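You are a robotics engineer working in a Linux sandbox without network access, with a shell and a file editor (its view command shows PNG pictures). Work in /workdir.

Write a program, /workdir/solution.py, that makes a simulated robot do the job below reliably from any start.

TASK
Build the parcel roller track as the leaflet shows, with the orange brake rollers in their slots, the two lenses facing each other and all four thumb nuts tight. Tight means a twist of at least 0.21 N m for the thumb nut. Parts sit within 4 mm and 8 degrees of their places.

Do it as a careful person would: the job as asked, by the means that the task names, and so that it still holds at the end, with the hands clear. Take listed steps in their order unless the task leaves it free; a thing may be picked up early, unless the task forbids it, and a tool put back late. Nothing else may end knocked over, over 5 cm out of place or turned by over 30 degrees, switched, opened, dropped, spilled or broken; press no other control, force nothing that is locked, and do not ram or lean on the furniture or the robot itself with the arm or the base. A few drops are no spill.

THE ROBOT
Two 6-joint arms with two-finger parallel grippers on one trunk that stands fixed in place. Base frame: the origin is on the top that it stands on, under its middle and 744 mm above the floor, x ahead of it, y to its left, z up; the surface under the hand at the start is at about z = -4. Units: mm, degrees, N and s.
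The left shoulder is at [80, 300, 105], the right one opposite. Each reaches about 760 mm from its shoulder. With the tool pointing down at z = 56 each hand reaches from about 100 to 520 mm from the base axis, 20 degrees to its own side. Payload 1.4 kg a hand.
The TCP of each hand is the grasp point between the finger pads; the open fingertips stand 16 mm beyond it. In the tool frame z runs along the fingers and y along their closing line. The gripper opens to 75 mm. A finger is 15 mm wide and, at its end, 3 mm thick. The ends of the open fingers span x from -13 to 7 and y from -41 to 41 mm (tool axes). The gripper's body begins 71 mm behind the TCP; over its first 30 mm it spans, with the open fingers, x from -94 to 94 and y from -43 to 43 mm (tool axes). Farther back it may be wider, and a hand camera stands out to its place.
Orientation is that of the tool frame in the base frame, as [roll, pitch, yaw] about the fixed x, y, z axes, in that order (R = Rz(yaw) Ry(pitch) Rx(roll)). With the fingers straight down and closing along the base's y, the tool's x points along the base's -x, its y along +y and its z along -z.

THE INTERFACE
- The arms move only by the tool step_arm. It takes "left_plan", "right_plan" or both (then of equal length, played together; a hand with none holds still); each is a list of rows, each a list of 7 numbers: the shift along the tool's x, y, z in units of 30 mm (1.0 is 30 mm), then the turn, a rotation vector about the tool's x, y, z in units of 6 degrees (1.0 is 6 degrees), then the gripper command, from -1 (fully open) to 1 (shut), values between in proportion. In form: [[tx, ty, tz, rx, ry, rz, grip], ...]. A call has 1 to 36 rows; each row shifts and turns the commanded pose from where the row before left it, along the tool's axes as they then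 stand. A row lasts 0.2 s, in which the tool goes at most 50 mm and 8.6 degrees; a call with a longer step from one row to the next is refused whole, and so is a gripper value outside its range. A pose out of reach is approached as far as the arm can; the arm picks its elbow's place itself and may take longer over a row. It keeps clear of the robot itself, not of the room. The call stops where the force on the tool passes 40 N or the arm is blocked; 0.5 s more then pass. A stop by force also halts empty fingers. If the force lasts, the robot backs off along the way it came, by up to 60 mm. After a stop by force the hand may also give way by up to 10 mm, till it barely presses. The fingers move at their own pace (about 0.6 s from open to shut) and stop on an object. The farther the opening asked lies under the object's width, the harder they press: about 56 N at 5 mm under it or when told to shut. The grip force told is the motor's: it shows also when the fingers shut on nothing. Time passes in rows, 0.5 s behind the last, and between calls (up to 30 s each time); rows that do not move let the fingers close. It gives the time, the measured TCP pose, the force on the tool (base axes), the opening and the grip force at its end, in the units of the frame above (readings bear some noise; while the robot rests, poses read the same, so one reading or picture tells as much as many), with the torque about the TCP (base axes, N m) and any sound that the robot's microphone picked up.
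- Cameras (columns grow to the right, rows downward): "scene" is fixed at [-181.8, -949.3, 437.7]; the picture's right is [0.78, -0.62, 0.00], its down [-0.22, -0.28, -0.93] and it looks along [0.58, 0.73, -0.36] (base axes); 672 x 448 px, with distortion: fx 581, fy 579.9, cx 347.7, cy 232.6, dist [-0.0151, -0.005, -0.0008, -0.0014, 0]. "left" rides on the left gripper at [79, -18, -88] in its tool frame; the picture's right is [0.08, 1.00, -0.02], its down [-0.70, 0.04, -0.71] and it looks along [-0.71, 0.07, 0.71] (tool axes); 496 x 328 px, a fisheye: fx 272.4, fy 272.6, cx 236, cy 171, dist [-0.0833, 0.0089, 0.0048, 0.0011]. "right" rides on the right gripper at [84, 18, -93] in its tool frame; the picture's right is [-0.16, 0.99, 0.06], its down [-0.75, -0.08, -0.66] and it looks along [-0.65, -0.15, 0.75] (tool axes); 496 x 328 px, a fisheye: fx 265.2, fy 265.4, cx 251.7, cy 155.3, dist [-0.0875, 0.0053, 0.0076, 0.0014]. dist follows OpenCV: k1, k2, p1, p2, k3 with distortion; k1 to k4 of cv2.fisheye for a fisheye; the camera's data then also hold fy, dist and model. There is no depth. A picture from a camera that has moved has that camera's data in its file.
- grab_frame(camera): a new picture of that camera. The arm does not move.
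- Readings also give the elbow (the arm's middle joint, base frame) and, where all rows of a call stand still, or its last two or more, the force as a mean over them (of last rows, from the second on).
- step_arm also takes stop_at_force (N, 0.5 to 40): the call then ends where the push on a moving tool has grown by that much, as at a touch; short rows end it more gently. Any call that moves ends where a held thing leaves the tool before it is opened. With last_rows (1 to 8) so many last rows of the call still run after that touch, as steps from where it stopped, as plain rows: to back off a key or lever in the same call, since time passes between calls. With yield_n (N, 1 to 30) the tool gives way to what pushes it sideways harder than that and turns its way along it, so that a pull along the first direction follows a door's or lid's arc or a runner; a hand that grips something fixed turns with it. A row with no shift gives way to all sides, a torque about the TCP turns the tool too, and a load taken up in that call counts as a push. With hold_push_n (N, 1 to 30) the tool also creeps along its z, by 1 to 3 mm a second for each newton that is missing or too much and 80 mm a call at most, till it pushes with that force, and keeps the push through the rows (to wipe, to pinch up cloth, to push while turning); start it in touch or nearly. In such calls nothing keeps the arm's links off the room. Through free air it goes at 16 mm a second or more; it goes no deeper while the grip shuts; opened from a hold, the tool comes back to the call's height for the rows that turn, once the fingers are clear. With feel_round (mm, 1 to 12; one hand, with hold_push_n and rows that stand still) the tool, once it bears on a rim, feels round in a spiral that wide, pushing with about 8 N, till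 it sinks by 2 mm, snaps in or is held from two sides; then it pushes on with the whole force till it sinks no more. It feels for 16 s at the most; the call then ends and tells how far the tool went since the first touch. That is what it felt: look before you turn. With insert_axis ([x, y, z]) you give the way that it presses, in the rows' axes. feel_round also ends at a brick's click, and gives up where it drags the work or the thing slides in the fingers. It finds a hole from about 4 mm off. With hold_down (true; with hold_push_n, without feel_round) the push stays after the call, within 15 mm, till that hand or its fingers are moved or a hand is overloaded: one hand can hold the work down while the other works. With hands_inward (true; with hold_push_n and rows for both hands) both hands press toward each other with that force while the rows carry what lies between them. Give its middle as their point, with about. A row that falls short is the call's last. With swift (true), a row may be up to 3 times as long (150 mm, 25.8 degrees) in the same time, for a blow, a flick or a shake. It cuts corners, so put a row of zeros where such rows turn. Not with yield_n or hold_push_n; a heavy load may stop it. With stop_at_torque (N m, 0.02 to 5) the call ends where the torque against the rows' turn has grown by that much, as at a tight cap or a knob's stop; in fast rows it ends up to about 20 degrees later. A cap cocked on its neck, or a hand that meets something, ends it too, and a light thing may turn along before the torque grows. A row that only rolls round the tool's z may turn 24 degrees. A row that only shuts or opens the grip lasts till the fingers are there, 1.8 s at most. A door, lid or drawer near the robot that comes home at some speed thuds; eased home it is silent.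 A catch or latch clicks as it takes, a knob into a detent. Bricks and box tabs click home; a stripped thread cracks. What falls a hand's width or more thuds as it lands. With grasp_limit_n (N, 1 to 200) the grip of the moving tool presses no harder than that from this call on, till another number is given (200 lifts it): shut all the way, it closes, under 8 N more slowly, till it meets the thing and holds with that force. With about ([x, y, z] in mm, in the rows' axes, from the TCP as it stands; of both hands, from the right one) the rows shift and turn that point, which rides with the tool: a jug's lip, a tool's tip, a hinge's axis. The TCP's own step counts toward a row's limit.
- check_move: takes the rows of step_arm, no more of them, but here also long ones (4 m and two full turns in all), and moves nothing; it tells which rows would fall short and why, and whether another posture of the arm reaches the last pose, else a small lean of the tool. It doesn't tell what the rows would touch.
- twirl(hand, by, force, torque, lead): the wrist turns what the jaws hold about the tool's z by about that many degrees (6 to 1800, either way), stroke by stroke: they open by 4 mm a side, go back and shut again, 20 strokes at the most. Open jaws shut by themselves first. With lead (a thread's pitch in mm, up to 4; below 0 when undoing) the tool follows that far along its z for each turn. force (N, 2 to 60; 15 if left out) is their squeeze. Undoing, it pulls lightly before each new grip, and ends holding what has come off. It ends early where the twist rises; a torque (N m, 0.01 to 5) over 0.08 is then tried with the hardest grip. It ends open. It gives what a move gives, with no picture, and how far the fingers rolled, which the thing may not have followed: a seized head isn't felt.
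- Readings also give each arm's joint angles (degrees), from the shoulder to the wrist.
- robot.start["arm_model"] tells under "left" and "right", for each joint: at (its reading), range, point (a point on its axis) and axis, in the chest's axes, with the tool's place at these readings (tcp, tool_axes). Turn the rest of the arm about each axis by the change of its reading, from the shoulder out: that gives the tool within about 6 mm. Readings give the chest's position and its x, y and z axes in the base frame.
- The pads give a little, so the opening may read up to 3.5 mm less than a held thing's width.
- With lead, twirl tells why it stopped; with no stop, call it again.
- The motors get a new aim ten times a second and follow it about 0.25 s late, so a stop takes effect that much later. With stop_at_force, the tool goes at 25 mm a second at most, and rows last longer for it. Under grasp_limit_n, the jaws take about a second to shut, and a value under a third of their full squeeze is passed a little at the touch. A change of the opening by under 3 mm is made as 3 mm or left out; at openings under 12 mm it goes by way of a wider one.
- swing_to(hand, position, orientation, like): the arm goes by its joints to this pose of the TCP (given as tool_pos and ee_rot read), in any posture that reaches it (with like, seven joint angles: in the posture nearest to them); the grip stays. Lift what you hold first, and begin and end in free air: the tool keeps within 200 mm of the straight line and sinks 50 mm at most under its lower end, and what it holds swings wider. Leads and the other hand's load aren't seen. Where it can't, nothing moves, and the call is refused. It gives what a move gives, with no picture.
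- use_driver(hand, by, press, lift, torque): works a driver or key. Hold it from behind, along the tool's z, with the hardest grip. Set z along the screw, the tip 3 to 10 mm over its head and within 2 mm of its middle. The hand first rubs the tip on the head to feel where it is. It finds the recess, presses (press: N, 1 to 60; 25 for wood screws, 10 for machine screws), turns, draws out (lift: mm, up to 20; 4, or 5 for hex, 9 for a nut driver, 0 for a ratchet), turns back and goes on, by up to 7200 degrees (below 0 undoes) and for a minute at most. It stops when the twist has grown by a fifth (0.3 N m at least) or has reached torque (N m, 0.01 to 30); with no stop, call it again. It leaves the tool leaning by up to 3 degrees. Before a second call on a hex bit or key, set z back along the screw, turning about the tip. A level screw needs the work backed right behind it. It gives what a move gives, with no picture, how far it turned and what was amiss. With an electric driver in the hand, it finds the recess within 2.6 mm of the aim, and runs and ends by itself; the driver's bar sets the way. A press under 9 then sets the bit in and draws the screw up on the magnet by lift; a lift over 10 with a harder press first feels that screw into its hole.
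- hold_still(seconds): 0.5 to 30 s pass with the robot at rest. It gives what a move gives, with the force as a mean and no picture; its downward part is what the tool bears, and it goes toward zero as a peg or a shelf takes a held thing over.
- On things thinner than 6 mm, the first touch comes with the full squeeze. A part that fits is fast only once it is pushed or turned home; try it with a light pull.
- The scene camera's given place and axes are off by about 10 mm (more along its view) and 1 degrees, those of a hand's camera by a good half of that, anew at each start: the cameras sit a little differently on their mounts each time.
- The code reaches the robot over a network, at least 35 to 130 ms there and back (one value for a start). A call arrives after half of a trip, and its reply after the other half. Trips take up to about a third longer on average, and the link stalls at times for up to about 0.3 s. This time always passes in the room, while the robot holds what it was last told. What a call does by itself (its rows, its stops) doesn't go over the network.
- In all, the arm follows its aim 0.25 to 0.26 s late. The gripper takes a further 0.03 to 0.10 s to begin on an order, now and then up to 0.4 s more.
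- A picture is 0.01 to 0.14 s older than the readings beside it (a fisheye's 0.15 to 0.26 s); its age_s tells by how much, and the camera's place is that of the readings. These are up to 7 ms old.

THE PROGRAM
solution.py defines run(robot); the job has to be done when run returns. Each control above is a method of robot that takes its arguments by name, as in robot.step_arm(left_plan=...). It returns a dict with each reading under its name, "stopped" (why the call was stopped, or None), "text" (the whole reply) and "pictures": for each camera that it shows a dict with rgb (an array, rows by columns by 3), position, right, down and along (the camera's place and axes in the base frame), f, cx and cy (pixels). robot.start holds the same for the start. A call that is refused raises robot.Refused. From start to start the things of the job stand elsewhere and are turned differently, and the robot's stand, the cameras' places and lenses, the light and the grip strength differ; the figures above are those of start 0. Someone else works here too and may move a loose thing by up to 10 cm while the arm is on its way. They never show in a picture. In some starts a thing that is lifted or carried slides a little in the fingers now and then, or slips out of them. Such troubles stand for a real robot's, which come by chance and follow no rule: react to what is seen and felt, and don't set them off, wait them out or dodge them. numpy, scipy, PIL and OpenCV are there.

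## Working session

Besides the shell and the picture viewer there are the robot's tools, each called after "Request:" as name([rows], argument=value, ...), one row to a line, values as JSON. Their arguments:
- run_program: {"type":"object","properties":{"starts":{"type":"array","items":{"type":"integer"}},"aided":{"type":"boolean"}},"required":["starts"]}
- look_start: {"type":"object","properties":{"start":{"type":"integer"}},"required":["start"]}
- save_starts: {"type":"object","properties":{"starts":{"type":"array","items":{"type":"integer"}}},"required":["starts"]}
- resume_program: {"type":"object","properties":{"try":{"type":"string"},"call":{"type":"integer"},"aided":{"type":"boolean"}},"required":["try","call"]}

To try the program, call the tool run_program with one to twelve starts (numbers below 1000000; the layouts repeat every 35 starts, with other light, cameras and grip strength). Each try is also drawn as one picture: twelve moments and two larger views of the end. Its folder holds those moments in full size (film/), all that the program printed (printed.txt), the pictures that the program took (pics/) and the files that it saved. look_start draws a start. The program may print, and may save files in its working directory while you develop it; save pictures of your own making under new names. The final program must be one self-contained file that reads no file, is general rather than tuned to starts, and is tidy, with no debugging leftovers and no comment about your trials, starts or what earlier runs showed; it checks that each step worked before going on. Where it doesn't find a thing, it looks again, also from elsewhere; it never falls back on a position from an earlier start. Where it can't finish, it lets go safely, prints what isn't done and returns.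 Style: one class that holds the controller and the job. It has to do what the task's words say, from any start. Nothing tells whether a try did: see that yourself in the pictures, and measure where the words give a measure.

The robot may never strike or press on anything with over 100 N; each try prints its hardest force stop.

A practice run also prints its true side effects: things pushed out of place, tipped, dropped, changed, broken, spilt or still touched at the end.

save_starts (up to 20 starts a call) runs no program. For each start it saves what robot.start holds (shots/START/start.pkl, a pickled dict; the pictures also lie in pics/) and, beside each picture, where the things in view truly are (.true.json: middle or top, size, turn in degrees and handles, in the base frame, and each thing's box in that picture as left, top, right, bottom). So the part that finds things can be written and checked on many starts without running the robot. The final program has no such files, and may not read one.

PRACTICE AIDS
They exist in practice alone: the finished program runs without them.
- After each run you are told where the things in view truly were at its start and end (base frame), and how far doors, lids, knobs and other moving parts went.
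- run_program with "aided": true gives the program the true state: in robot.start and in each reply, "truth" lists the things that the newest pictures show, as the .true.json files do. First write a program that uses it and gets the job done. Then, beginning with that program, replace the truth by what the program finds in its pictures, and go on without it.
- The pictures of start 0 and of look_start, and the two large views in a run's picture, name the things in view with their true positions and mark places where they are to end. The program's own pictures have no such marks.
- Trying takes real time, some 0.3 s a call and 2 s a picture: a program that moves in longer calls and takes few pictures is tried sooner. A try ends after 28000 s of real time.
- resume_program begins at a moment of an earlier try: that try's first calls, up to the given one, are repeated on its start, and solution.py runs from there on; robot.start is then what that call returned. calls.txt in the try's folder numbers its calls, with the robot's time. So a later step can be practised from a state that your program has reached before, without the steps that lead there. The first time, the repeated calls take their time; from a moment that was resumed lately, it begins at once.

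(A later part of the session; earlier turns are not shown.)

```bash
cd /workdir; cat src/30_motion.py
```

```text
    # ---- Moving

    @staticmethod
    def tool_reading(reply, hand):
        return pose(reply[hand + "_tool_pos"], Rotation.from_euler("xyz", reply[hand + "_ee_rot"], degrees=True).as_matrix())

    def read(self, hand, tool):
        arm, joints = self.arm[hand], self.joints_for(hand, tool)
        moved = joints - arm.joints
        moved *= np.abs(moved) > 0.06
        arm.joints, arm.sag = joints, SAG * self.torques(hand, joints, WEIGHTS)
        arm.play = np.clip(arm.play + moved / PLAY, -1, 1)
        keep = np.exp(-np.abs(moved).max() / 25 - np.minimum(np.abs(moved) / 2, 0.15))
        self.loosen(arm.slack, SLACK * np.sqrt(1 - keep ** 2), keep)
        arm.fingers.mesh = finger_mesh(round(arm.width))

    def order(self, control, **arguments):
        reply = self.reply = getattr(self.robot, control)(**arguments)
        for hand, arm in self.arm.items():
            arm.width = reply[hand + "_width"]
            self.read(hand, self.tool_reading(reply, hand))
        return reply

    def anchor(self, hand, aim):
        """Sets the commanded pose outright, since it creeps over many rows and is lost at a stop."""
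        self.arm[hand].aim = aim
        with suppress(self.robot.Refused):
            self.order("swing_to", hand=hand, position=aim[:3, 3].tolist(),
                       orientation=Rotation.from_matrix(aim[:3, :3]).as_euler("xyz", degrees=True).tolist())

    def send(self, hand, commands, **options):
        """Commands joint angles one after the other. Tells whether the robot went through them all."""
        arm, rows = self.arm[hand], []
        for goal in self.links(hand, commands)[-1]:
            step = inverse(arm.aim) @ goal
            for left in range(int(max(np.linalg.norm(step[:3, 3]) / 49, np.linalg.norm(rotvec(step[:3, :3])) / 8.4)) + 1, 0, -1):
                step = inverse(arm.aim) @ goal
                step = np.append(step[:3, 3], rotvec(step[:3, :3])) / left
                arm.aim = arm.aim @ nudge(step)
                rows.append([*(step / np.repeat([30, 6], 3)).tolist(), arm.grip])
        for first in range(0, len(rows), 36):
            reply = self.order("step_arm", **{hand + "_plan": rows[first:first + 36]}, **options)
            if reply["stopped"] or "out of reach" in reply["text"]:
                self.anchor(hand, self.tool_reading(reply, hand))
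                return False
        return True

    def follow(self, hand, postures, rest=2, free=True, push=0.0, **options):
        """Goes through true joint angles. While a joint moves, its command runs ahead by what its friction takes.

        In free air it learns that friction. With a push (N) it bears down so hard on the way.
        """
        arm, last, commands = self.arm[hand], self.posture(hand), []
        before, shift = arm.joints, arm.joints - PLAY * arm.play + arm.sag - last
        load = [(6, FITS[arm.held.kind].weight * self.size ** 3, arm.held.local[:3, 3])] if arm.held else []
        way, travel = np.zeros(6), np.zeros(6)
        for joints in postures:
            moving = np.abs(joints - last) > 0.03
            way, travel = np.where(moving, np.sign(joints - last), way), travel + moving * np.abs(joints - last)
            last = np.where(moving, joints, last)
            own, borne = self.torques(hand, last, WEIGHTS), self.torques(hand, last, load)
            neutral = np.where(way, last + shift - SAG * own + PLAY * way, before) - GIVE * borne - 0.03 * own
            lead = way * (FRICTION + DRAG * np.abs(own + borne)) + (way < 0) * arm.trim[0] + (way > 0) * arm.trim[1]
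            commands.append(neutral + lead + GIVE * self.torques(hand, last, [(6, push, (0, 0, 10))]))
        went = self.send(hand, np.array(commands + commands[-1:] * rest + [neutral]), **options)
        arm.play = np.where(travel > 1.5, way, arm.play)
        if went and free:
            trust = np.where(np.abs(arm.joints - before) < 0.06, 0.8, 0.3) * [way < 0, way > 0]
            arm.trim = np.clip(arm.trim + trust * (last - self.posture(hand)), -0.9, 0.9)
        self.note("follow", hand=hand, way=way, travel=travel, lead=commands[-1] - arm.joints, q=arm.joints, err=postures[-1] - self.posture(hand), held=arm.held and arm.held.kind, free=free)  # DEV
        if arm.held and arm.width < FITS[arm.held.kind].width * self.size * 0.75 - 3.5:
            self.lose(arm.held)
        return went

    def miss(self, hand, goal, point):
        """How far a point of the tool has to shift, and the tool to turn, to reach a pose."""
        tool = self.tool(hand)
        return np.append(apply(goal, point) - apply(tool, point), rotvec(goal[:3, :3] @ tool[:3, :3].T))

    def steer(self, hand, goal, point, weights, free=True):
        """A small step toward a pose by as few joints as pays, since each joint that moves adds its jerk, more so in touch."""
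        tool, slopes = self.tool_frame(hand)
        slopes = weights[:, None] * (adjoint(pose(-apply(tool, point))) @ slopes[:, self.arm[hand].slack])
        miss, jerks, options = weights * self.miss(hand, goal, point), slopes * JERK * (1 if free else 1.8), []
        for used in np.array(list(product((0, 1), repeat=6)))[1:]:
            step = np.linalg.lstsq(slopes * used, miss, rcond=1e-3)[0]
            options.append((np.square(miss - slopes @ step).sum() + np.square(jerks * used).sum(), step))
        step = min(options, key=lambda option: option[0])[1]
        shares = np.linspace(0, 1, min(int(2.5 * np.abs(step[:5]).max()), 10) + 3)[1:] ** 0.75
        return self.follow(hand, self.posture(hand) + np.outer(shares, step), free=free)

    def line(self, start, goal, step):
        shift, turn = goal[:3, 3] - start[:3, 3], rotvec(goal[:3, :3] @ start[:3, :3].T)
        count = int(max(np.linalg.norm(shift), 3 * np.linalg.norm(turn)) / step) + 2
        return np.array([pose(start[:3, 3] + share * shift, rot(share * turn) @ start[:3, :3])
                         for share in np.linspace(0, 1, count + 1)[1:]])

    def glide(self, hand, goal, step=8.0, **manner):
        """Moves the tool along a straight line, as far as the arm reaches."""
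        postures = self.posture_for(hand, self.eased(hand, self.line(self.tool(hand), goal, step)))
        postures = postures[np.cumsum(np.isnan(postures[:, 0])) == 0]
        return len(postures) > 0 and self.follow(hand, postures, **manner)

    # ---- Keeping clear

    @staticmethod
    def camera_points(mount):
        """Points round a hand's camera and along its stalk, in the tool's frame."""
        housing = apply(mount, box((-13, 13), (-13, 13), (-27, 0)))
        return np.vstack([housing, np.linspace(housing.mean(0), (-13, 0, -122), 5)])

    def hand_points(self, hand, opening=None):
        """Points all over the hand in the tool's frame: as it is, with what it holds, or empty and opened as given."""
        arm = self.arm[hand]
        sections = finger_sections(arm.width if opening is None else opening)
        points = [lattice(*zip(*spans), 45) for spans in HULL[6]]
        points.append(self.camera_points(arm.camera.local @ nudge(self.mean[arm.camera.delta])))
        sections = np.concatenate([sections, np.linspace(sections[:, :, 2], sections[:, :, 3], 5, axis=2)[:, :, 1:-1]], 2)
        points.append(np.linspace(sections[:, :-1], sections[:, 1:], 2, endpoint=False).reshape(-1, 3))
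        if arm.held is not None and opening is None:
            shape = arm.held.mesh
            points.append(apply(inverse(self.tool(hand)) @ self.where(arm.held), self.size * lattice(shape.low, shape.high, 36)))
        return np.vstack(points)

    def clearance(self, hand, postures, points=None, skip=(), resting=None, floor=True, limit=40.0):
        """How far the arm and its load stay from everything, for many postures. A resting arm is given a wide berth."""
        arm, points = self.arm[hand], self.hand_points(hand) if points is None else points
        frames = self.stand(hand) @ np.array(self.links(hand, postures))
        own = distance_to(arm.hull[1].mesh, apply(np.linalg.inv(frames[1]) @ frames[6], points)).min(1)
        points = np.hstack([apply(frames[6], points)]
                           + [apply(frames[link], lattice(*zip(*HULL[link][0]), 75)) for link in (2, 3)])
        gaps = np.minimum(points[..., 2] - (self.bench if floor else -np.inf), limit)
        for thing, frame in self.scenery(resting):
            if thing.parent == hand and thing is not arm.hull[-1] or thing in skip:
                continue
            shape, scale, berth = thing.mesh, self.scale_of(thing), 18 if resting and thing.parent == resting else 0
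            bounds = apply(frame, box(*zip(shape.low * scale - berth, shape.high * scale + berth)))
            near = ((points > bounds.min(0) - limit) & (points < bounds.max(0) + limit)).all(2)
            if near.any():
                gaps[near] = np.minimum(gaps[near], scale * distance_to(shape, apply(inverse(frame), points[near]) / scale) - berth)
                if thing.kind in UPRIGHTS:  # slim enough to slip between the hand's points
                    top = scale * lattice((*shape.low[:2], shape.high[2] - 10), shape.high, 12)
                    own = np.minimum(own, distance_to(arm.hull[6].mesh, apply(np.linalg.inv(frames[6]) @ frame, top)).min(1))
        return np.minimum(gaps.min(1), own)

    def route(self, hand, goal, berth=28):
        """A clear way to a posture: the direct one if it will do, else one that arches over or round."""
        start = self.posture(hand)
        share = np.linspace(0, 1, int(np.abs(goal - start).max() / 7) + 12)[:, None]
        ends = self.clearance(hand, np.array([start, goal]))
        limit = min(self.leeway(hand, start), self.leeway(hand, goal), 0) - 0.01
        for spread in (0, 0.25, 0.5, 0.8, 1.1, 1.5, 1.5, 2, 2, 2.5):
            detours = spread * self.random.normal([0, -12, -12, 0, 0, 0], [8, 10, 12, 12, 8, 10], (10 if spread else 1, 1, 6))
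            paths = start + (goal - start) * share ** 2 * (3 - 2 * share) + detours * np.sin(np.pi * share)
            paths = paths[self.leeway(hand, paths).min(1) >= limit]
            if not len(paths):
                continue
            flat = paths.reshape(-1, 6)
            places = self.links(hand, flat)[-1][:, :3, 3].reshape(len(paths), -1, 3)
            needs = [end - 1 + 0.2 * np.linalg.norm(places - places[:, [k]], axis=2) for k, end in zip((0, -1), ends)]
            clear = (self.clearance(hand, flat).reshape(len(paths), -1) >= np.minimum(np.minimum(*needs), berth)).all(1)
            if clear.any():
                return min(paths[clear], key=lambda path: np.abs(np.diff(path, axis=0)).sum())
        return None

    def travel(self, hand, goal, path=None):
        """Takes the arm to a posture through free air, gathering and losing speed gently."""
        for berth in (28, 25, 22, 19, 16, 13):
            path = self.route(hand, goal, berth) if path is None else path
        if path is None:
            raise Trouble(f"no clear way for the {hand} arm")
        tools = self.links(hand, path)[-1]
        shifts = np.linalg.norm(np.diff(tools[:, :3, 3], axis=0), axis=1)
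        turns = np.linalg.norm(rotvec(tools[1:, :3, :3] @ tools[:-1, :3, :3].transpose(0, 2, 1)), axis=1)
        rows = np.append(0, np.cumsum(np.maximum(shifts / 45, turns / 8) + 1e-6))
        marks = rows[-1] * (1 - np.cos(np.linspace(0, np.pi, int(1.6 * rows[-1]) + 4)[1:])) / 2
        if not self.follow(hand, np.column_stack([np.interp(marks, rows, joint) for joint in path.T]), rest=1):
            raise Trouble(f"the {hand} arm was stopped on its way")
        self.anchor(hand, self.arm[hand].aim)

    def viewpoint(self, hand, target, distance, elevation, bearings):
        """A clear posture for seeing a point about as far off and as steeply as asked, and toward one of some bearings, if any."""
        count, mount = 4000, inverse(self.tool(hand)) @ self.where(self.arm[hand].camera)
        draws = self.random.normal(size=(count, 5)) * 1.3
        azimuths, rolls = self.random.uniform(-180, 180, (2, count))
        sights = Rotation.from_euler("zyz", np.column_stack([rolls, 90 + elevation + 14 * draws[:, 0], azimuths]), degrees=True)
        aside = Rotation.from_euler("xy", draws[:, 1:3] * (3, 8) - (15, 0), degrees=True)
        cameras = np.tile(np.eye(4), (count, 1, 1))
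        cameras[:, :3, :3] = (sights * aside).as_matrix()
        cameras[:, :3, 3] = target - sights.apply((0, 0, 1)) * distance * np.exp(0.2 * draws[:, [3]])
        postures = self.posture_for(hand, cameras @ inverse(mount))
        costs = np.square(draws[:, :4]).sum(1) + np.abs(postures - self.posture(hand)).max(1) / 40
        if len(bearings):
            costs += (np.abs(wrap(azimuths[:, None] - bearings)).min(1) / 25) ** 2
        best = np.argsort(costs)[:min(250, np.isfinite(costs).sum())]
        others = [(thing, frame) for thing, frame in self.scenery() if thing.parent != hand]
        for number in best[self.clearance(hand, postures[best]) >= 35] if len(best) else []:
            back = inverse(cameras[number])
            sight = apply(back, target)
            if self.cast([(thing, back @ frame) for thing, frame in others], unit(sight)[None]).depth[0] > np.linalg.norm(sight) - 45:
                return postures[number]
        return None
```

```bash
cd /workdir; cat src/40_survey.py
```

```text
    # ---- Finding things

    @contextmanager
    def recalled(self, shot):
        """Thinks the arms back to where they stood for a picture."""
        now = self.stance()
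        self.take_stance(shot.stance)
        yield
        self.take_stance(now)

    def stance(self):
        return [(arm.joints, arm.sag, arm.play, arm.fingers.mesh) for arm in self.arm.values()]

    def take_stance(self, stance):
        for arm, state in zip(self.arm.values(), stance):
            arm.joints, arm.sag, arm.play, arm.fingers.mesh = state
            self.loosen(arm.slack, SLACK, keep=0.0)

    def prepare(self, shots):
        """Notes where the pictures were taken from and which of their pixels the robot and the leaflets leave free."""
        for shot in shots:
            with self.recalled(shot):
                shot.camera = self.where(self.arm[shot.hand].camera)
                blinds = [(thing, frame) for thing, frame in self.stage(shot) if thing.kind == "arm"]
            pixels = np.moveaxis(np.indices(shot.shape)[::-1, 2::4, 2::4], 0, -1)
            hidden = self.cast(blinds, self.rays(shot.lens, pixels).reshape(-1, 3)).thing.reshape(pixels.shape[:2]) >= 0
            hidden = cv2.dilate(hidden.astype(np.float32), np.ones((3, 3)))
            shot.layers["free"] = shot.layers["valid"] * (cv2.resize(hidden, shot.shape[::-1]) < 0.5)

    def gather(self, shots, layer, *grids):
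        """A layer of the pictures at a grid of points over the bench: the least of several grids, near views counting most."""
        total, weights = 0.0, 0.02
        for shot in shots:
            seen = [cv2.transform(grid, (inverse(shot.camera) @ pose([0, 0, self.bench]))[:3]) for grid in grids]
            pixels = [self.project(shot.lens, points) for points in seen]
            free, value = (np.min([self.sample(shot, name, at) for at in pixels], 0) for name in ("free", layer))
            weight = free * (400 ** 2 / np.maximum(np.square(seen[0]).sum(-1), 250 ** 2)) ** 3
            total, weights = total + weight * value, weights + weight
        return (total / weights).astype(np.float32)

    @staticmethod
    def grid(area, level=0.0):
        xs, ys = (np.arange(low, high + CELL / 2, CELL) for low, high in area)
        return np.dstack(np.broadcast_arrays(xs[:, None], ys, level))

    def candidates(self, shots, kind, area, count):
        """The places where a part's cross section best fits the bench as seen from above, each as (fit, pose)."""
        sign, shape = SIGNS[kind], self.meshes[kind]
        seen = self.gather(shots, sign.layer, *(self.grid(area, level * self.size) for level in sign.levels))
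        reach = CELL * int((sign.reach * self.size + 16) / CELL)
        window = self.grid([(-reach, reach)] * 2) / self.size + (0, 0, sign.levels[-1] - sign.lift)
        section = cv2.GaussianBlur((distance_to(shape, window) < 0).astype(np.float32), (0, 0), 0.7)
        best, yaws = np.zeros((2, *seen.shape))
        for yaw in np.arange(0, sign.period, 360 / sign.reach):
            inside = cv2.warpAffine(section, cv2.getRotationMatrix2D([reach / CELL] * 2, yaw, 1), section.shape)
            near = cv2.dilate(inside, cv2.getStructuringElement(cv2.MORPH_ELLIPSE, (9, 9)))
            near /= near.sum()
            inside -= (inside * near).sum()
            spread = cv2.filter2D(seen ** 2, -1, near) - cv2.filter2D(seen, -1, near) ** 2
            fit = cv2.filter2D(seen, -1, inside * near) / np.sqrt((spread + sign.faint ** 2) * (inside ** 2 * near).sum())
            best, yaws = np.maximum(best, fit), np.where(fit > best, yaw, yaws)
        places, found = self.grid(area, sign.lift * self.size), []
        if kind == "stop" and not self.steps:  # at first it stands in a wooden rack
            best *= np.minimum(0.35 + 3 * cv2.blur(self.gather(shots, ("orange", "tint"), places), (17, 17)), 1)
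        if self.base:
            best *= np.interp(np.linalg.norm(places - self.where(self.base)[:3, 3], axis=2) - KIT.spread, (0, 160), (1, 0))
        for part in self.parts:
            if part.parent is None:
                best[self.covers(part.mesh, self.where(part), self.size, places, 4)] = 0
        for _ in range(count):
            cell = np.unravel_index(best.argmax(), best.shape)
            found.append((best[cell], pose(places[cell], rot([0, 0, yaws[cell]]))))
            best[self.covers(shape, found[-1][1], self.size * np.array([1.8, 1]), places, 16)] = 0
        return found

    @staticmethod
    def covers(shape, frame, scale, points, margin):
        """Which points lie over or under a shape's bounding box."""
        local = apply(inverse(frame), points)[..., :2]
        return ((local > shape.low[:2] * scale - margin) & (local < shape.high[:2] * scale + margin)).all(-1)

    def review(self, shots, thing, most=4):
        """Fits a thing to the stored pictures that show it best. Returns the mean share of its outline that was found."""
        points = apply(self.where(thing), self.scale_of(thing) * lattice(thing.mesh.low, thing.mesh.high, 60))

        def worth(shot):
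            seen = apply(inverse(shot.camera), points)
            return (self.sample(shot, "free", self.project(shot.lens, seen)[None]) / np.linalg.norm(seen, axis=1)).sum()

        shares = []
        for shot in sorted(shots, key=worth, reverse=True)[:most]:
            with self.recalled(shot):
                shares.append(self.match(shot, thing))
        shares = [share for share in shares if share is not None]
        return sum(shares) / (len(shares) + 0.2)

    def find_base(self, shots):
        """Finds the base plate by its arrow, then the kit's size and both arms' calibration from its outline."""
        self.prepare(shots)
        for shot in shots:
            shot.fit, shot.arrow = self.candidates([shot], "base", MIDDLE, 1)[0]
        best = [max((shot for shot in shots if shot.hand == hand), key=lambda shot: shot.fit) for hand in HANDS]
        if min(shot.fit for shot in best) < 0.55:
            raise Trouble("the base plate isn't seen")
        self.base = self.new_thing("base", None, best[0].arrow, [50, 50, 0, 0, 0, 10])
        self.parts.append(self.base)
        for shot in shots:
            if shot in best or shot.fit > 0.8:
                with self.recalled(shot):
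                    for end in ([-70, 0, KIT.plate], [70, 0, KIT.plate]):
                        self.sight(shot, self.base, end, apply(inverse(shot.camera) @ pose([0, 0, self.bench]) @ shot.arrow, end))
        start, trials = (self.mean, self.cov), []
        for size in (0.93, 0.965, 1.0, 1.035, 1.07):
            self.mean, self.cov = start
            self.observe(np.eye(1, len(self.mean)), [size - self.size], [0.012])
            share = sum(self.review([shot for shot in shots if shot.hand == hand], self.base) for hand in HANDS)
            trials.append((share, self.mean, self.cov))
        self.say("sizes", np.array([(trial[0], trial[1][0]) for trial in trials]).ravel())  # DEV
        _, self.mean, self.cov = max(trials, key=lambda trial: trial[0])

    def sight(self, shot, thing, point, ray):
        """Notes that a point of a thing lies on a ray of the camera."""
        seen = apply(inverse(self.where(self.arm[shot.hand].camera)) @ self.where(thing), point)
        across = np.linalg.svd([ray])[2][1:]
        self.observe(across @ adjoint(pose(-seen))[:3] @ self.seen_slopes(shot, thing)[:6], -across @ seen, [4, 4])

    def new_part(self, kind, local):
        return self.new_thing(kind, None, local, self.lying(kind))

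    def lying(self, kind, spread=5.0):
        """The doubt in the pose of a part that lies on the bench or in its rack."""
        turn = min(np.degrees(spread / self.meshes[kind].high[0]), SIGNS[kind].period / 8)
        return [spread, spread, 0.1 * spread * (SIGNS[kind].lift > 0), 0, 0, turn]

    def find(self, shots, kind, area, count, least=0.07):
        """Adds the parts of a kind that the pictures show in an area, up to a given number, and returns them.

        Once the work has begun, a part may have left its rack for the bare bench.
        """
        self.prepare(shots)
        known, found = (self.mean, self.cov, self.parts), []
        drops = {0, (SIGNS[kind].lift + self.meshes[kind].low[2]) * self.size * bool(self.steps)}

        def trial(fit, local):
            self.parts = self.parts + [self.new_part(kind, local)]
            share = self.review(shots, self.parts[-1])
            self.mean, self.cov, self.parts = known
            self.pairs = getattr(self, "pairs", []) + [(fit, share, local[:2, 3])]  # DEV
            return Record(score=fit * share ** 2, local=local)

        trials = [max((trial(fit, pose([0, 0, -drop]) @ local) for drop in drops), key=attrgetter("score"))
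                  for fit, local in self.candidates(shots, kind, area, count + 10) if fit > 0.25]
        self.trials = trials  # DEV
        self.say("find", kind, np.sort([best.score for best in trials])[::-1][:count + 1])  # DEV
        for best in sorted(trials, key=attrgetter("score"), reverse=True)[:count]:
            if best.score > least:
                found.append(self.new_part(kind, best.local))
                self.parts.append(found[-1])
                self.review(shots, found[-1], most=7)
        return found

    def find_leaflet(self, shots, near):
        """Finds a leaning sheet by its light rim, near a pose. Returns its pose scaled by its width, or None."""
        run, ones = np.linspace(0.04, 0.96, 12), np.ones(12)
        rim = np.column_stack([np.zeros(48), np.r_[run, run, ones, 0 * ones] - 0.5, np.r_[0 * ones, ones, run, run] * LEAFLET.height])
        outward = np.repeat([[0, 0, -1], [0, 0, 1], [0, 1, 0], [0, -1, 0]], 12, 0)

        def sheet(x, y, yaw, width):
            return pose([x, y, 2], width * rot([0, 0, yaw]) @ rot([0, LEAFLET.lean, 0]))

        guess, spread = [*near[:2, 3], yaw_of(near), 415], np.array([40, 55, 4, 15])
        for gap in np.geomspace(0.04, 0.005, 10):
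            trials = guess + spread * self.random.normal(size=(500, 4))
            sheets = np.array([sheet(*trial) for trial in trials])
            inner, outer = (self.gather(shots, "bright", apply(sheets, rim + side * gap * outward)) for side in (-1, 1))
            contrasts = np.clip(inner - outer, -0.3, 0.5).mean(1)
            best = trials[np.argsort(-contrasts)[:30]]
            guess, spread = best.mean(0), 1.2 * best.std(0)
        self.say("leaflet", guess, contrasts.max())  # DEV
        if contrasts.max() < 0.08:
            return None
        corners = apply(sheet(*guess), box([0], (-0.5, 0.5), (0, LEAFLET.height)))
        self.furnish(np.vstack([corners, corners * (1, 1, 0)]))
        return sheet(*guess)

    def furnish(self, corners, tone="arm"):
        self.furniture.append(Record(kind=tone, parent=None, mesh=mesh([(tone, corners)])))

    def find_leaflets(self, shots):
        """Maps the robot's mast, the leaflet beyond the base plate and any that stands next to it. Returns the first."""
        self.furniture = []
        self.furnish(np.vstack([can(60, (0, 120), sides=8), box((-250, -30), (-30, 30), [500])]))
        self.prepare(shots)
        sheet = self.find_leaflet(shots, self.where(self.base) @ pose([0, 260, 0], rot([0, 0, 90])))
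        if sheet is None:
            raise Trouble("the leaflet isn't seen")
        self.find_leaflet(shots, pose(-800 * unit(sheet[:3, 1])) @ sheet)
        return sheet

    def find_racks(self, shots, sheet):
        """Maps the racks under the kit's parts. Wood beyond the kit is the end of a rack of other work, with tall parts in it."""
        self.prepare(shots)
        places, along = self.grid(BENCH, 15.0), pose(self.where(self.base)[:3, 3] * (1, 1, 0), rot([0, 0, yaw_of(sheet)]))
        wood = cv2.blur(self.gather(shots, "orange", places), (3, 3)) > 0.09
        wood &= np.linalg.norm(places - along[:3, 3], axis=2) > KIT.spread
        for part in self.parts:
            frame = self.where(part)
            if part.kind not in (*BEAMS, "nut"):
                wood[self.covers(part.mesh, frame, self.size, places, 35)] = False
            if part.kind in RACKS:
                (x, y, z), frame[2, 3] = RACKS[part.kind], 0
                self.furnish(apply(frame, self.size * box((-x, x), (-y, y), (0, z))), "wood")
        count, labels = cv2.connectedComponents(wood.astype(np.uint8))
        for label in range(1, count):
            patch = apply(inverse(along), places[labels == label])
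            if len(patch) * CELL ** 2 > 300:
                end = box(*zip(patch.min(0) - (22, 0, 15), patch.max(0) + (22, 0, 120)))
                self.furnish(apply(along, np.vstack([end, end + (0, np.sign(end[0, 1]) * 250, 0)])), "wood")

    def read_leaflet(self, shots, sheet):
        """The slots that the leaflet's view from above gives to the brake rollers, counted along the arrow."""
        xs = np.arange(-200, 201, 2.0)
        strip = apply(sheet, LEAFLET.plan + LEAFLET.scale * np.dstack(np.broadcast_arrays(0, -xs, np.arange(-40, 41, 10)[:, None])))
        blue, orange = (self.gather(shots, layer, strip).mean(0) for layer in ("blue", "orange"))
        blue, orange = blue / max(blue.max(), 0.1), orange / max(orange.max(), 0.1)
        slots = (np.arange(8) - 3.5) * KIT.pitch + np.arange(-30, 31, 2)[:, None]
        slots = slots[np.interp(slots[..., None] + np.arange(-12, 13, 4), xs, blue + orange).sum((1, 2)).argmax()]
        brakes = np.flatnonzero(np.interp(slots, xs, orange - blue) > 0)
        self.say("slots", slots[0], np.interp(slots, xs, orange - blue))  # DEV
        if len(brakes) != SIGNS["brake"].count:
            raise Trouble("the leaflet can't be read")
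        return brakes

    def sweep(self):
        """Pictures of the whole bench from high above."""
        shots = []
        for hand in HANDS:
            self.rest(hand)
        for hand, side in SIDE.items():
            self.set_grip(hand, 2, wait=False)
            for posture in SWEEP * (side, 1, 1, 1, side, side):
                self.travel(hand, posture)
                shots.append(shot := self.snap(hand))
                shot.layers = {name: layer.astype(np.float16) for name, layer in shot.layers.items()}
            self.rest(hand)
        return shots

    def view(self, hands, target, distance, elevation, bearings=(), focus=None):
        """Looks at a point with the first of some hands that can. Returns the picture, or None."""
        for hand in hands:
            posture = self.viewpoint(hand, target, distance, elevation, bearings)
            if posture is not None and (path := self.route(hand, posture)) is not None:
                self.travel(hand, posture, path)
                return self.look(hand, focus)
        return None

    @staticmethod
    def nearer(point):
        return HANDS if point[1] > 0 else HANDS[::-1]

    def calibrate(self):
        """Looks at the base plate from near by, with the wrists bent many ways."""
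        self.cov *= 4
        for hand, side in SIDE.items():
            for x, distance, elevation, azimuth in CLOSE_VIEWS:
                self.view([hand], apply(self.where(self.base), [x * side, 0, 20]), distance, elevation, [azimuth * side])
                self.say("calibrate", hand, self.base.share, self.mean[:2] * (100, 1), np.sqrt(np.diag(self.cov)[:2]) * (100, 1))  # DEV
            self.rest(hand)

    def survey(self):
        """Finds the parts and what stands round them, and reads the leaflet."""
        shots = self.sweep()
        self.find_base(shots)
        brake_slots = self.read_leaflet(shots, sheet := self.find_leaflets(shots))
        for kind, sign in SIGNS.items():
            if kind != "base":
                self.find(shots, kind, BENCH, sign.count)
        self.find_racks(shots, sheet)
        self.calibrate()
        self.find_racks(shots, self.find_leaflets(shots))
        self.extent = np.array([self.where(part)[:2, 3] for part in self.parts] + [arm.foot[:2] for arm in self.arm.values()])
        self.steps = self.seats(brake_slots)

    def follow_base(self, hand):
        """Judges by the hand's last picture whether the base plate has been moved, and if so, finds it again from above."""

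        def share():
            seen = [part for part in self.parts if self.base in (part, part.parent) and part.share is not None]
            return (sum(part.share * part.points for part in seen) + 20) / (sum(part.points for part in seen) + 40)

        self.note("assembly", share=share())  # DEV
        if share() > 0.3:
            return
        self.say("BASE LOST", share())  # DEV
        before = self.where(self.base)
        for bearing in (0, -60, 60, 0):
            if shot := self.view([OTHER[hand]], before[:3, 3], 380, 60, [bearing]):
                self.rematch(shot, self.base, (0, 4, 10) + (20, 35, 50) * 5)
                self.look(shot.hand)
                self.say("refound", share(), self.moved(self.base, before))  # DEV
                if share() > 0.45:
                    break
        if share() < 0.45 or self.moved(self.base, before) > 4:
            raise Trouble("the base plate has been moved")

    def moved(self, part, before):
        """How far either end of a part lies from where it did at an earlier pose."""
        return np.linalg.norm(apply(self.where(part) - before, self.ends(part)), axis=1).max()

    def lose(self, part, why="isn't where it should be"):
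        """Forgets where a part was thought to be."""
        self.last_seen[part.kind] = self.where(part)[:3, 3]
        self.parts.remove(part)
        if part.parent in HANDS:
            self.arm[part.parent].held = None
        for seat in sum(self.steps, []):
            if seat.part is part:
                seat.part, seat.done = None, False
        raise Trouble(f"the {part.kind} {why}")

    def search_for(self, kind, count):
        """Looks for missing parts: round the place where one was last seen, else all over the bench."""
        if kind in self.last_seen:
            x, y, _ = place = self.last_seen.pop(kind) * (1, 1, 0)
            self.rest(self.nearer(place)[1])
            shots = [self.view(self.nearer(place), place, 330, 70, [azimuth]) for azimuth in (-70, 0, 70)]
            area = [(middle - 330, middle + 330) for middle in (x, y)]
            if any(shots) and self.find([shot for shot in shots if shot], kind, area, count, least=0.2):
                return
        self.find(self.sweep(), kind, BENCH, count)

    def face_lens(self, block):
        """Looks round the sensor or the reflector till its lens's side is known, and turns its model that way."""
        for distance in (170, 170, 170, 230, 230, 230, 200, 200):
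            second, best = np.argsort(block.sides)[-2:]
            if min(block.sides[best], 3) - block.sides[second] > 1.5 and block.sides[best] > -0.4:
                local = block.local @ nudge(self.mean[block.delta]) @ pose(turn=rot([0, 0, 90 * best]))
                self.attach(block, block.parent, local, self.lying(block.kind, 1.0))
                block.sides = np.roll(block.sides, -best)
                return
            frame, side = self.where(block), np.argmax(block.sides + self.random.normal(0, 0.3, 4))
            middle = apply(frame, [0, 0, KIT.lens_z])
            self.view(self.nearer(middle), middle, distance, 40, [yaw_of(frame) + 90 * side + 180], block)
            self.say("lens", side, block.share, block.sides)  # DEV
```

```bash
cd /workdir; ls runs | tail -14; grep -n "" runs/037_start162/say.txt | sed -n '/== bar/,$p' | cut -c1-200 | head -50
```

```text
035_start163
036_start142
037_start146
037_start147
037_start148
037_start149
037_start151
037_start152
037_start153
037_start157
037_start158
037_start160
037_start161
037_start162
139:435 == bar right 3.7 [ 0.21  0.   -0.98] [-2.08  0.   22.99] [ 516.81 -274.5 ] to [ 0. 69.] True t 761.9
140:445 at grip 0.84 [ 0.26  0.7  -0.92 -0.09 -0.14  0.27]
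141:446 width 17.6 18.29
142:447 EXTRA step_arm {'stopped': 'stopped in row 13 (right hand): the held thing left the tool; the commanded pose is now the measured one'}
143:448 TROUBLE the bar isn't where it should be
144:459 find bar [0.35]
145:459 == bar left 6.06 [ 0.41  0.   -0.91] [-4.07  0.   22.34] [551.73 160.47] to [ 0. 69.] True t 808.5
146:469 at grip 0.89 [ 0.04  0.5  -0.91 -1.63  0.2   0.03]
147:470 width 17.6 18.29
148:472 held 0.93 [-0.08  0.26 -0.14 -0.31  0.21  0.07]
149:475 hover [-0.1 -3.1 62.7 -2.  -2.8 70.4] sd 1.3 sh [0.93 0.64] [-0.   0.2 -0.1 -0.3  0.1 -0. ] [ 0. -0.  0.] [3.0, -2.7, 0.5]
150:477 near [-0.2  2.  37.8  1.   1.9 35.6] sd 1.3 sh [0.96 0.5 ] [ 0.   0.2  0.  -0.3 -0.  -0.1] [ 0. -0.  0.] [2.2, -2.4, -0.3]
151:480 watch2 [ 0.4  3.8 38.3  2.3  3.6 36.9] sd 0.8 sh [0.67 0.58] [-1.7  1.   0.6  2.  -0.1  0.1] [ 0.  -0.5  0.1] [2.0, -2.1, -0.4]
152:489 set [ 0.4 -0.7 36.4 -0.5 -0.5 46.8] sd 1.4 sh [0.68 0.6 ] [-1.9  1.4  0.3  2.9 -0.3 -0. ] [ 0.1 -0.6  0. ] [-1.8, 0.9, -2.3]
153:490 in [ 0.8 -0.8 26.   0.  -0.7 32.1] sd 1.5 sh [0.68 0.6 ] [-1.9  1.4  0.3  2.9 -0.3 -0. ] [ 0.1 -0.6  0. ] [-2.2, 0.7, -1.9]
154:493 sunk29 [ 1.5 -0.8 30.6  1.2 -0.7 30.6] sd 0.6 sh [0.78 0.6 ] [-2.   1.4  0.1  3.  -0.3 -0.1] [ 0.1 -0.5 -0. ] [2.7, -2.1, 0.0]
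155:496 sunk20 [-0.6  0.7 21.6  0.8  0.6 25.5] sd 0.5 sh [0.66 0.6 ] [-2.2  1.5  1.2  2.7 -0.8 -0. ] [ 0.1 -0.9  0.1] [-3.2, 2.7, -3.5]
156:499 sunk20 [-0.   0.4 21.1  0.4  0.4 21.7] sd 0.5 sh [0.75 0.58] [-2.   1.5  0.5  2.2 -0.3  0. ] [ 0.1 -0.9 -0. ] [0.0, 0.1, -1.0]
157:502 down [ 1.  -1.1 -0.   0.4 -1.   2.7] sd 0.5 sh [0.95 0.48] [-1.8  1.6  0.3  2.2 -0.5 -0.1] [ 0.1 -0.9 -0. ] [1.4, -0.8, -0.1]
158:505 after 0 0.88 [-0.19 -0.74 -0.42 -0.18  0.14 -0.01] base [ 8.97 -7.89  0.    0.    0.    1.4 ]
159:505 == bar right 7.69 [ 0.  0. -1.] [-0.   0.  23.2] [ 527.67 -274.07] to [  0. -69.] True t 886.8
160:518 at grip 0.79 [-3.72 -0.73 -6.37 -0.11  0.77  0.09]
161:526 at grip 0.74 [-6.12 -2.64 -5.48 -0.57  1.92 -0.24]
162:534 at grip 0.82 [ 0.02 -0.77  0.37 -1.83  0.43 -0.17]
163:535 width 19.6 18.28
164:537 held 0.94 [-0.1  -0.19 -0.03  0.06  0.14 -0.53]
165:541 hover [-2.6 -1.9 59.  -3.2 -1.9 61.3] sd 1.3 sh [0.98 0.55] [-0.2 -0.2 -0.2  0.   0.4 -0.6] [-0. -0.  0.] [-0.6, -0.6, -1.2]
166:543 near [-1.1 -1.9 40.6 -1.4 -1.9 39.8] sd 1.3 sh [0.97 0.61] [-0.  -0.2 -0.   0.1 -0.2 -0.5] [-0. -0.  0.] [-0.7, -0.9, -2.8]
167:546 watch2 [-0.5 -0.1 38.3 -0.5 -0.1 36.6] sd 0.8 sh [0.61 0.5 ] [ 1.9 -1.  -2.4 -1.6 -0.1 -0.5] [ 0.1  0.6 -0.2] [-2.0, -1.4, -2.7]
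168:554 set [-0.9 -1.1 38.2 -0.9 -1.1 40. ] sd 1.2 sh [0.62 0.5 ] [ 2.2 -1.1 -2.9 -2.1 -0.1 -0.5] [ 0.1  0.8 -0.3] [0.0, -0.7, -1.3]
169:555 in [-0.3 -0.7 34.8 -0.7 -0.7 33.8] sd 1.2 sh [0.62 0.5 ] [ 2.2 -1.1 -2.9 -2.1 -0.1 -0.5] [ 0.1  0.8 -0.3] [0.3, -0.1, -0.2]
170:558 sunk29 [-1.1 -1.7 34.3  0.7 -1.8 33.3] sd 0.7 sh [0.57 0.5 ] [ 2.2 -1.2 -3.  -2.3 -0.2 -0.5] [ 0.2  0.8 -0.3] [1.9, 3.2, 4.7]
171:561 sunk29 [-0.9 -1.7 34.3  0.8 -1.9 33.2] sd 0.7 sh [0.56 0.5 ] [ 2.2 -1.3 -3.1 -2.5 -0.2 -0.5] [ 0.2  0.8 -0.3] [0.2, 1.1, 2.0]
172:563 near [-2.  -1.3 46.4 -2.2 -1.3 47.6] sd 0.7 sh [0.99 0.5 ] [ 2.1 -1.3 -3.2 -2.5  0.1 -0.6] [ 0.1  0.8 -0.2] [1.6, 0.7, -0.7]
173:569 set [ 0.7 -0.  39.1 -0.1  0.1 38.1] sd 0.9 sh [0.65 0.5 ] [ 2.1 -1.5 -3.3 -2.9 -0.2 -0.5] [ 0.1  0.7 -0.2] [-0.1, 0.5, -1.9]
174:570 in [ 0.7 -0.  36.6  0.1 -0.  32.5] sd 0.9 sh [0.65 0.5 ] [ 2.1 -1.5 -3.3 -2.9 -0.2 -0.5] [ 0.1  0.7 -0.2] [1.0, 1.3, -0.2]
175:573 sunk29 [-3.4 -1.5 35.4 -3.  -1.5 33.9] sd 0.6 sh [0.5  0.48] [ 2.8 -0.6 -2.6 -2.1 -0.1 -0.5] [-0.   1.4  0.2] [-0.2, -0.7, 0.9]
176:576 sunk29 [-3.3 -1.5 35.8 -2.8 -1.6 33.8] sd 0.6 sh [0.51 0.49] [ 2.8 -0.7 -2.6 -2.1 -0.  -0.5] [-0.   1.4  0.3] [0.2, 0.2, 1.9]
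177:578 near [-1.2 -1.6 47.7 -1.  -1.6 47.1] sd 0.7 sh [0.96 0.47] [ 2.7 -0.7 -2.6 -2.1  0.  -0.6] [-0.   1.3  0.3] [0.9, 0.9, -0.6]
178:581 watch2 [-0.9 -0.5 47.4 -1.1 -0.5 48.6] sd 0.5 sh [0.8 0.5] [ 3.6 -0.6 -2.1 -2.2 -0.2 -0.5] [-0.1  1.2  0.4] [1.6, 2.1, -1.0]
179:590 set [-0.2  0.8 41.4 -0.7  0.8 39.4] sd 1.0 sh [0.84 0.48] [ 3.4 -0.7 -2.  -2.7 -0.2 -0.5] [-0.1  1.2  0.4] [-0.7, 0.0, -1.4]
180:591 in [-0.4  0.6 39.3 -0.8  0.6 34.6] sd 1.0 sh [0.84 0.48] [ 3.4 -0.7 -2.  -2.7 -0.2 -0.5] [-0.1  1.2  0.4] [0.4, 1.7, -0.9]
181:594 sunk29 [-2.7 -2.8 35.8 -2.9 -2.8 35.2] sd 0.5 sh [0.81 0.5 ] [ 3.5 -0.7 -1.7 -3.  -0.3 -0.5] [-0.1  1.2  0.5] [0.4, -0.5, 2.3]
182:597 sunk29 [-2.4 -2.8 35.9 -2.6 -2.7 35.1] sd 0.5 sh [0.81 0.5 ] [ 3.6 -0.8 -1.6 -3.2 -0.2 -0.5] [-0.1  1.3  0.5] [0.0, -0.3, 3.1]
183:599 near [-1.6 -1.2 44.7 -0.3 -1.3 44.4] sd 0.6 sh [0.97 0.55] [ 3.4 -0.8 -1.8 -3.2  0.3 -0.6] [-0.2  1.2  0.5] [-0.1, 0.8, -1.4]
184:606 set [ 0.1 -0.2 40.7 -0.7 -0.1 40.3] sd 0.8 sh [0.78 0.51] [ 3.4 -0.8 -1.5 -3.4  0.1 -0.6] [-0.2  1.2  0.5] [0.4, 0.9, -0.4]
185:607 in [-0.2 -0.6 38.4 -1.  -0.5 34.9] sd 0.8 sh [0.78 0.51] [ 3.4 -0.8 -1.5 -3.4  0.1 -0.6] [-0.2  1.2  0.5] [0.3, -0.4, -1.2]
186:610 sunk29 [-2.3 -3.3 36.5 -2.  -3.3 35.1] sd 0.5 sh [0.82 0.51] [ 3.6 -0.8 -1.4 -3.5  0.1 -0.6] [-0.2  1.2  0.5] [1.0, -0.2, 3.1]
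187:613 sunk29 [-2.2 -3.3 36.7 -2.  -3.3 35. ] sd 0.5 sh [0.81 0.5 ] [ 3.6 -0.9 -1.3 -3.6  0.2 -0.6] [-0.2  1.1  0.6] [0.7, -0.3, 3.5]
188:615 near [-0.8 -0.5 43.  -1.5 -0.4 45. ] sd 0.6 sh [0.95 0.51] [ 3.5 -0.9 -1.5 -3.6  0.4 -0.6] [-0.2  1.1  0.6] [0.3, 0.2, -1.5]
```

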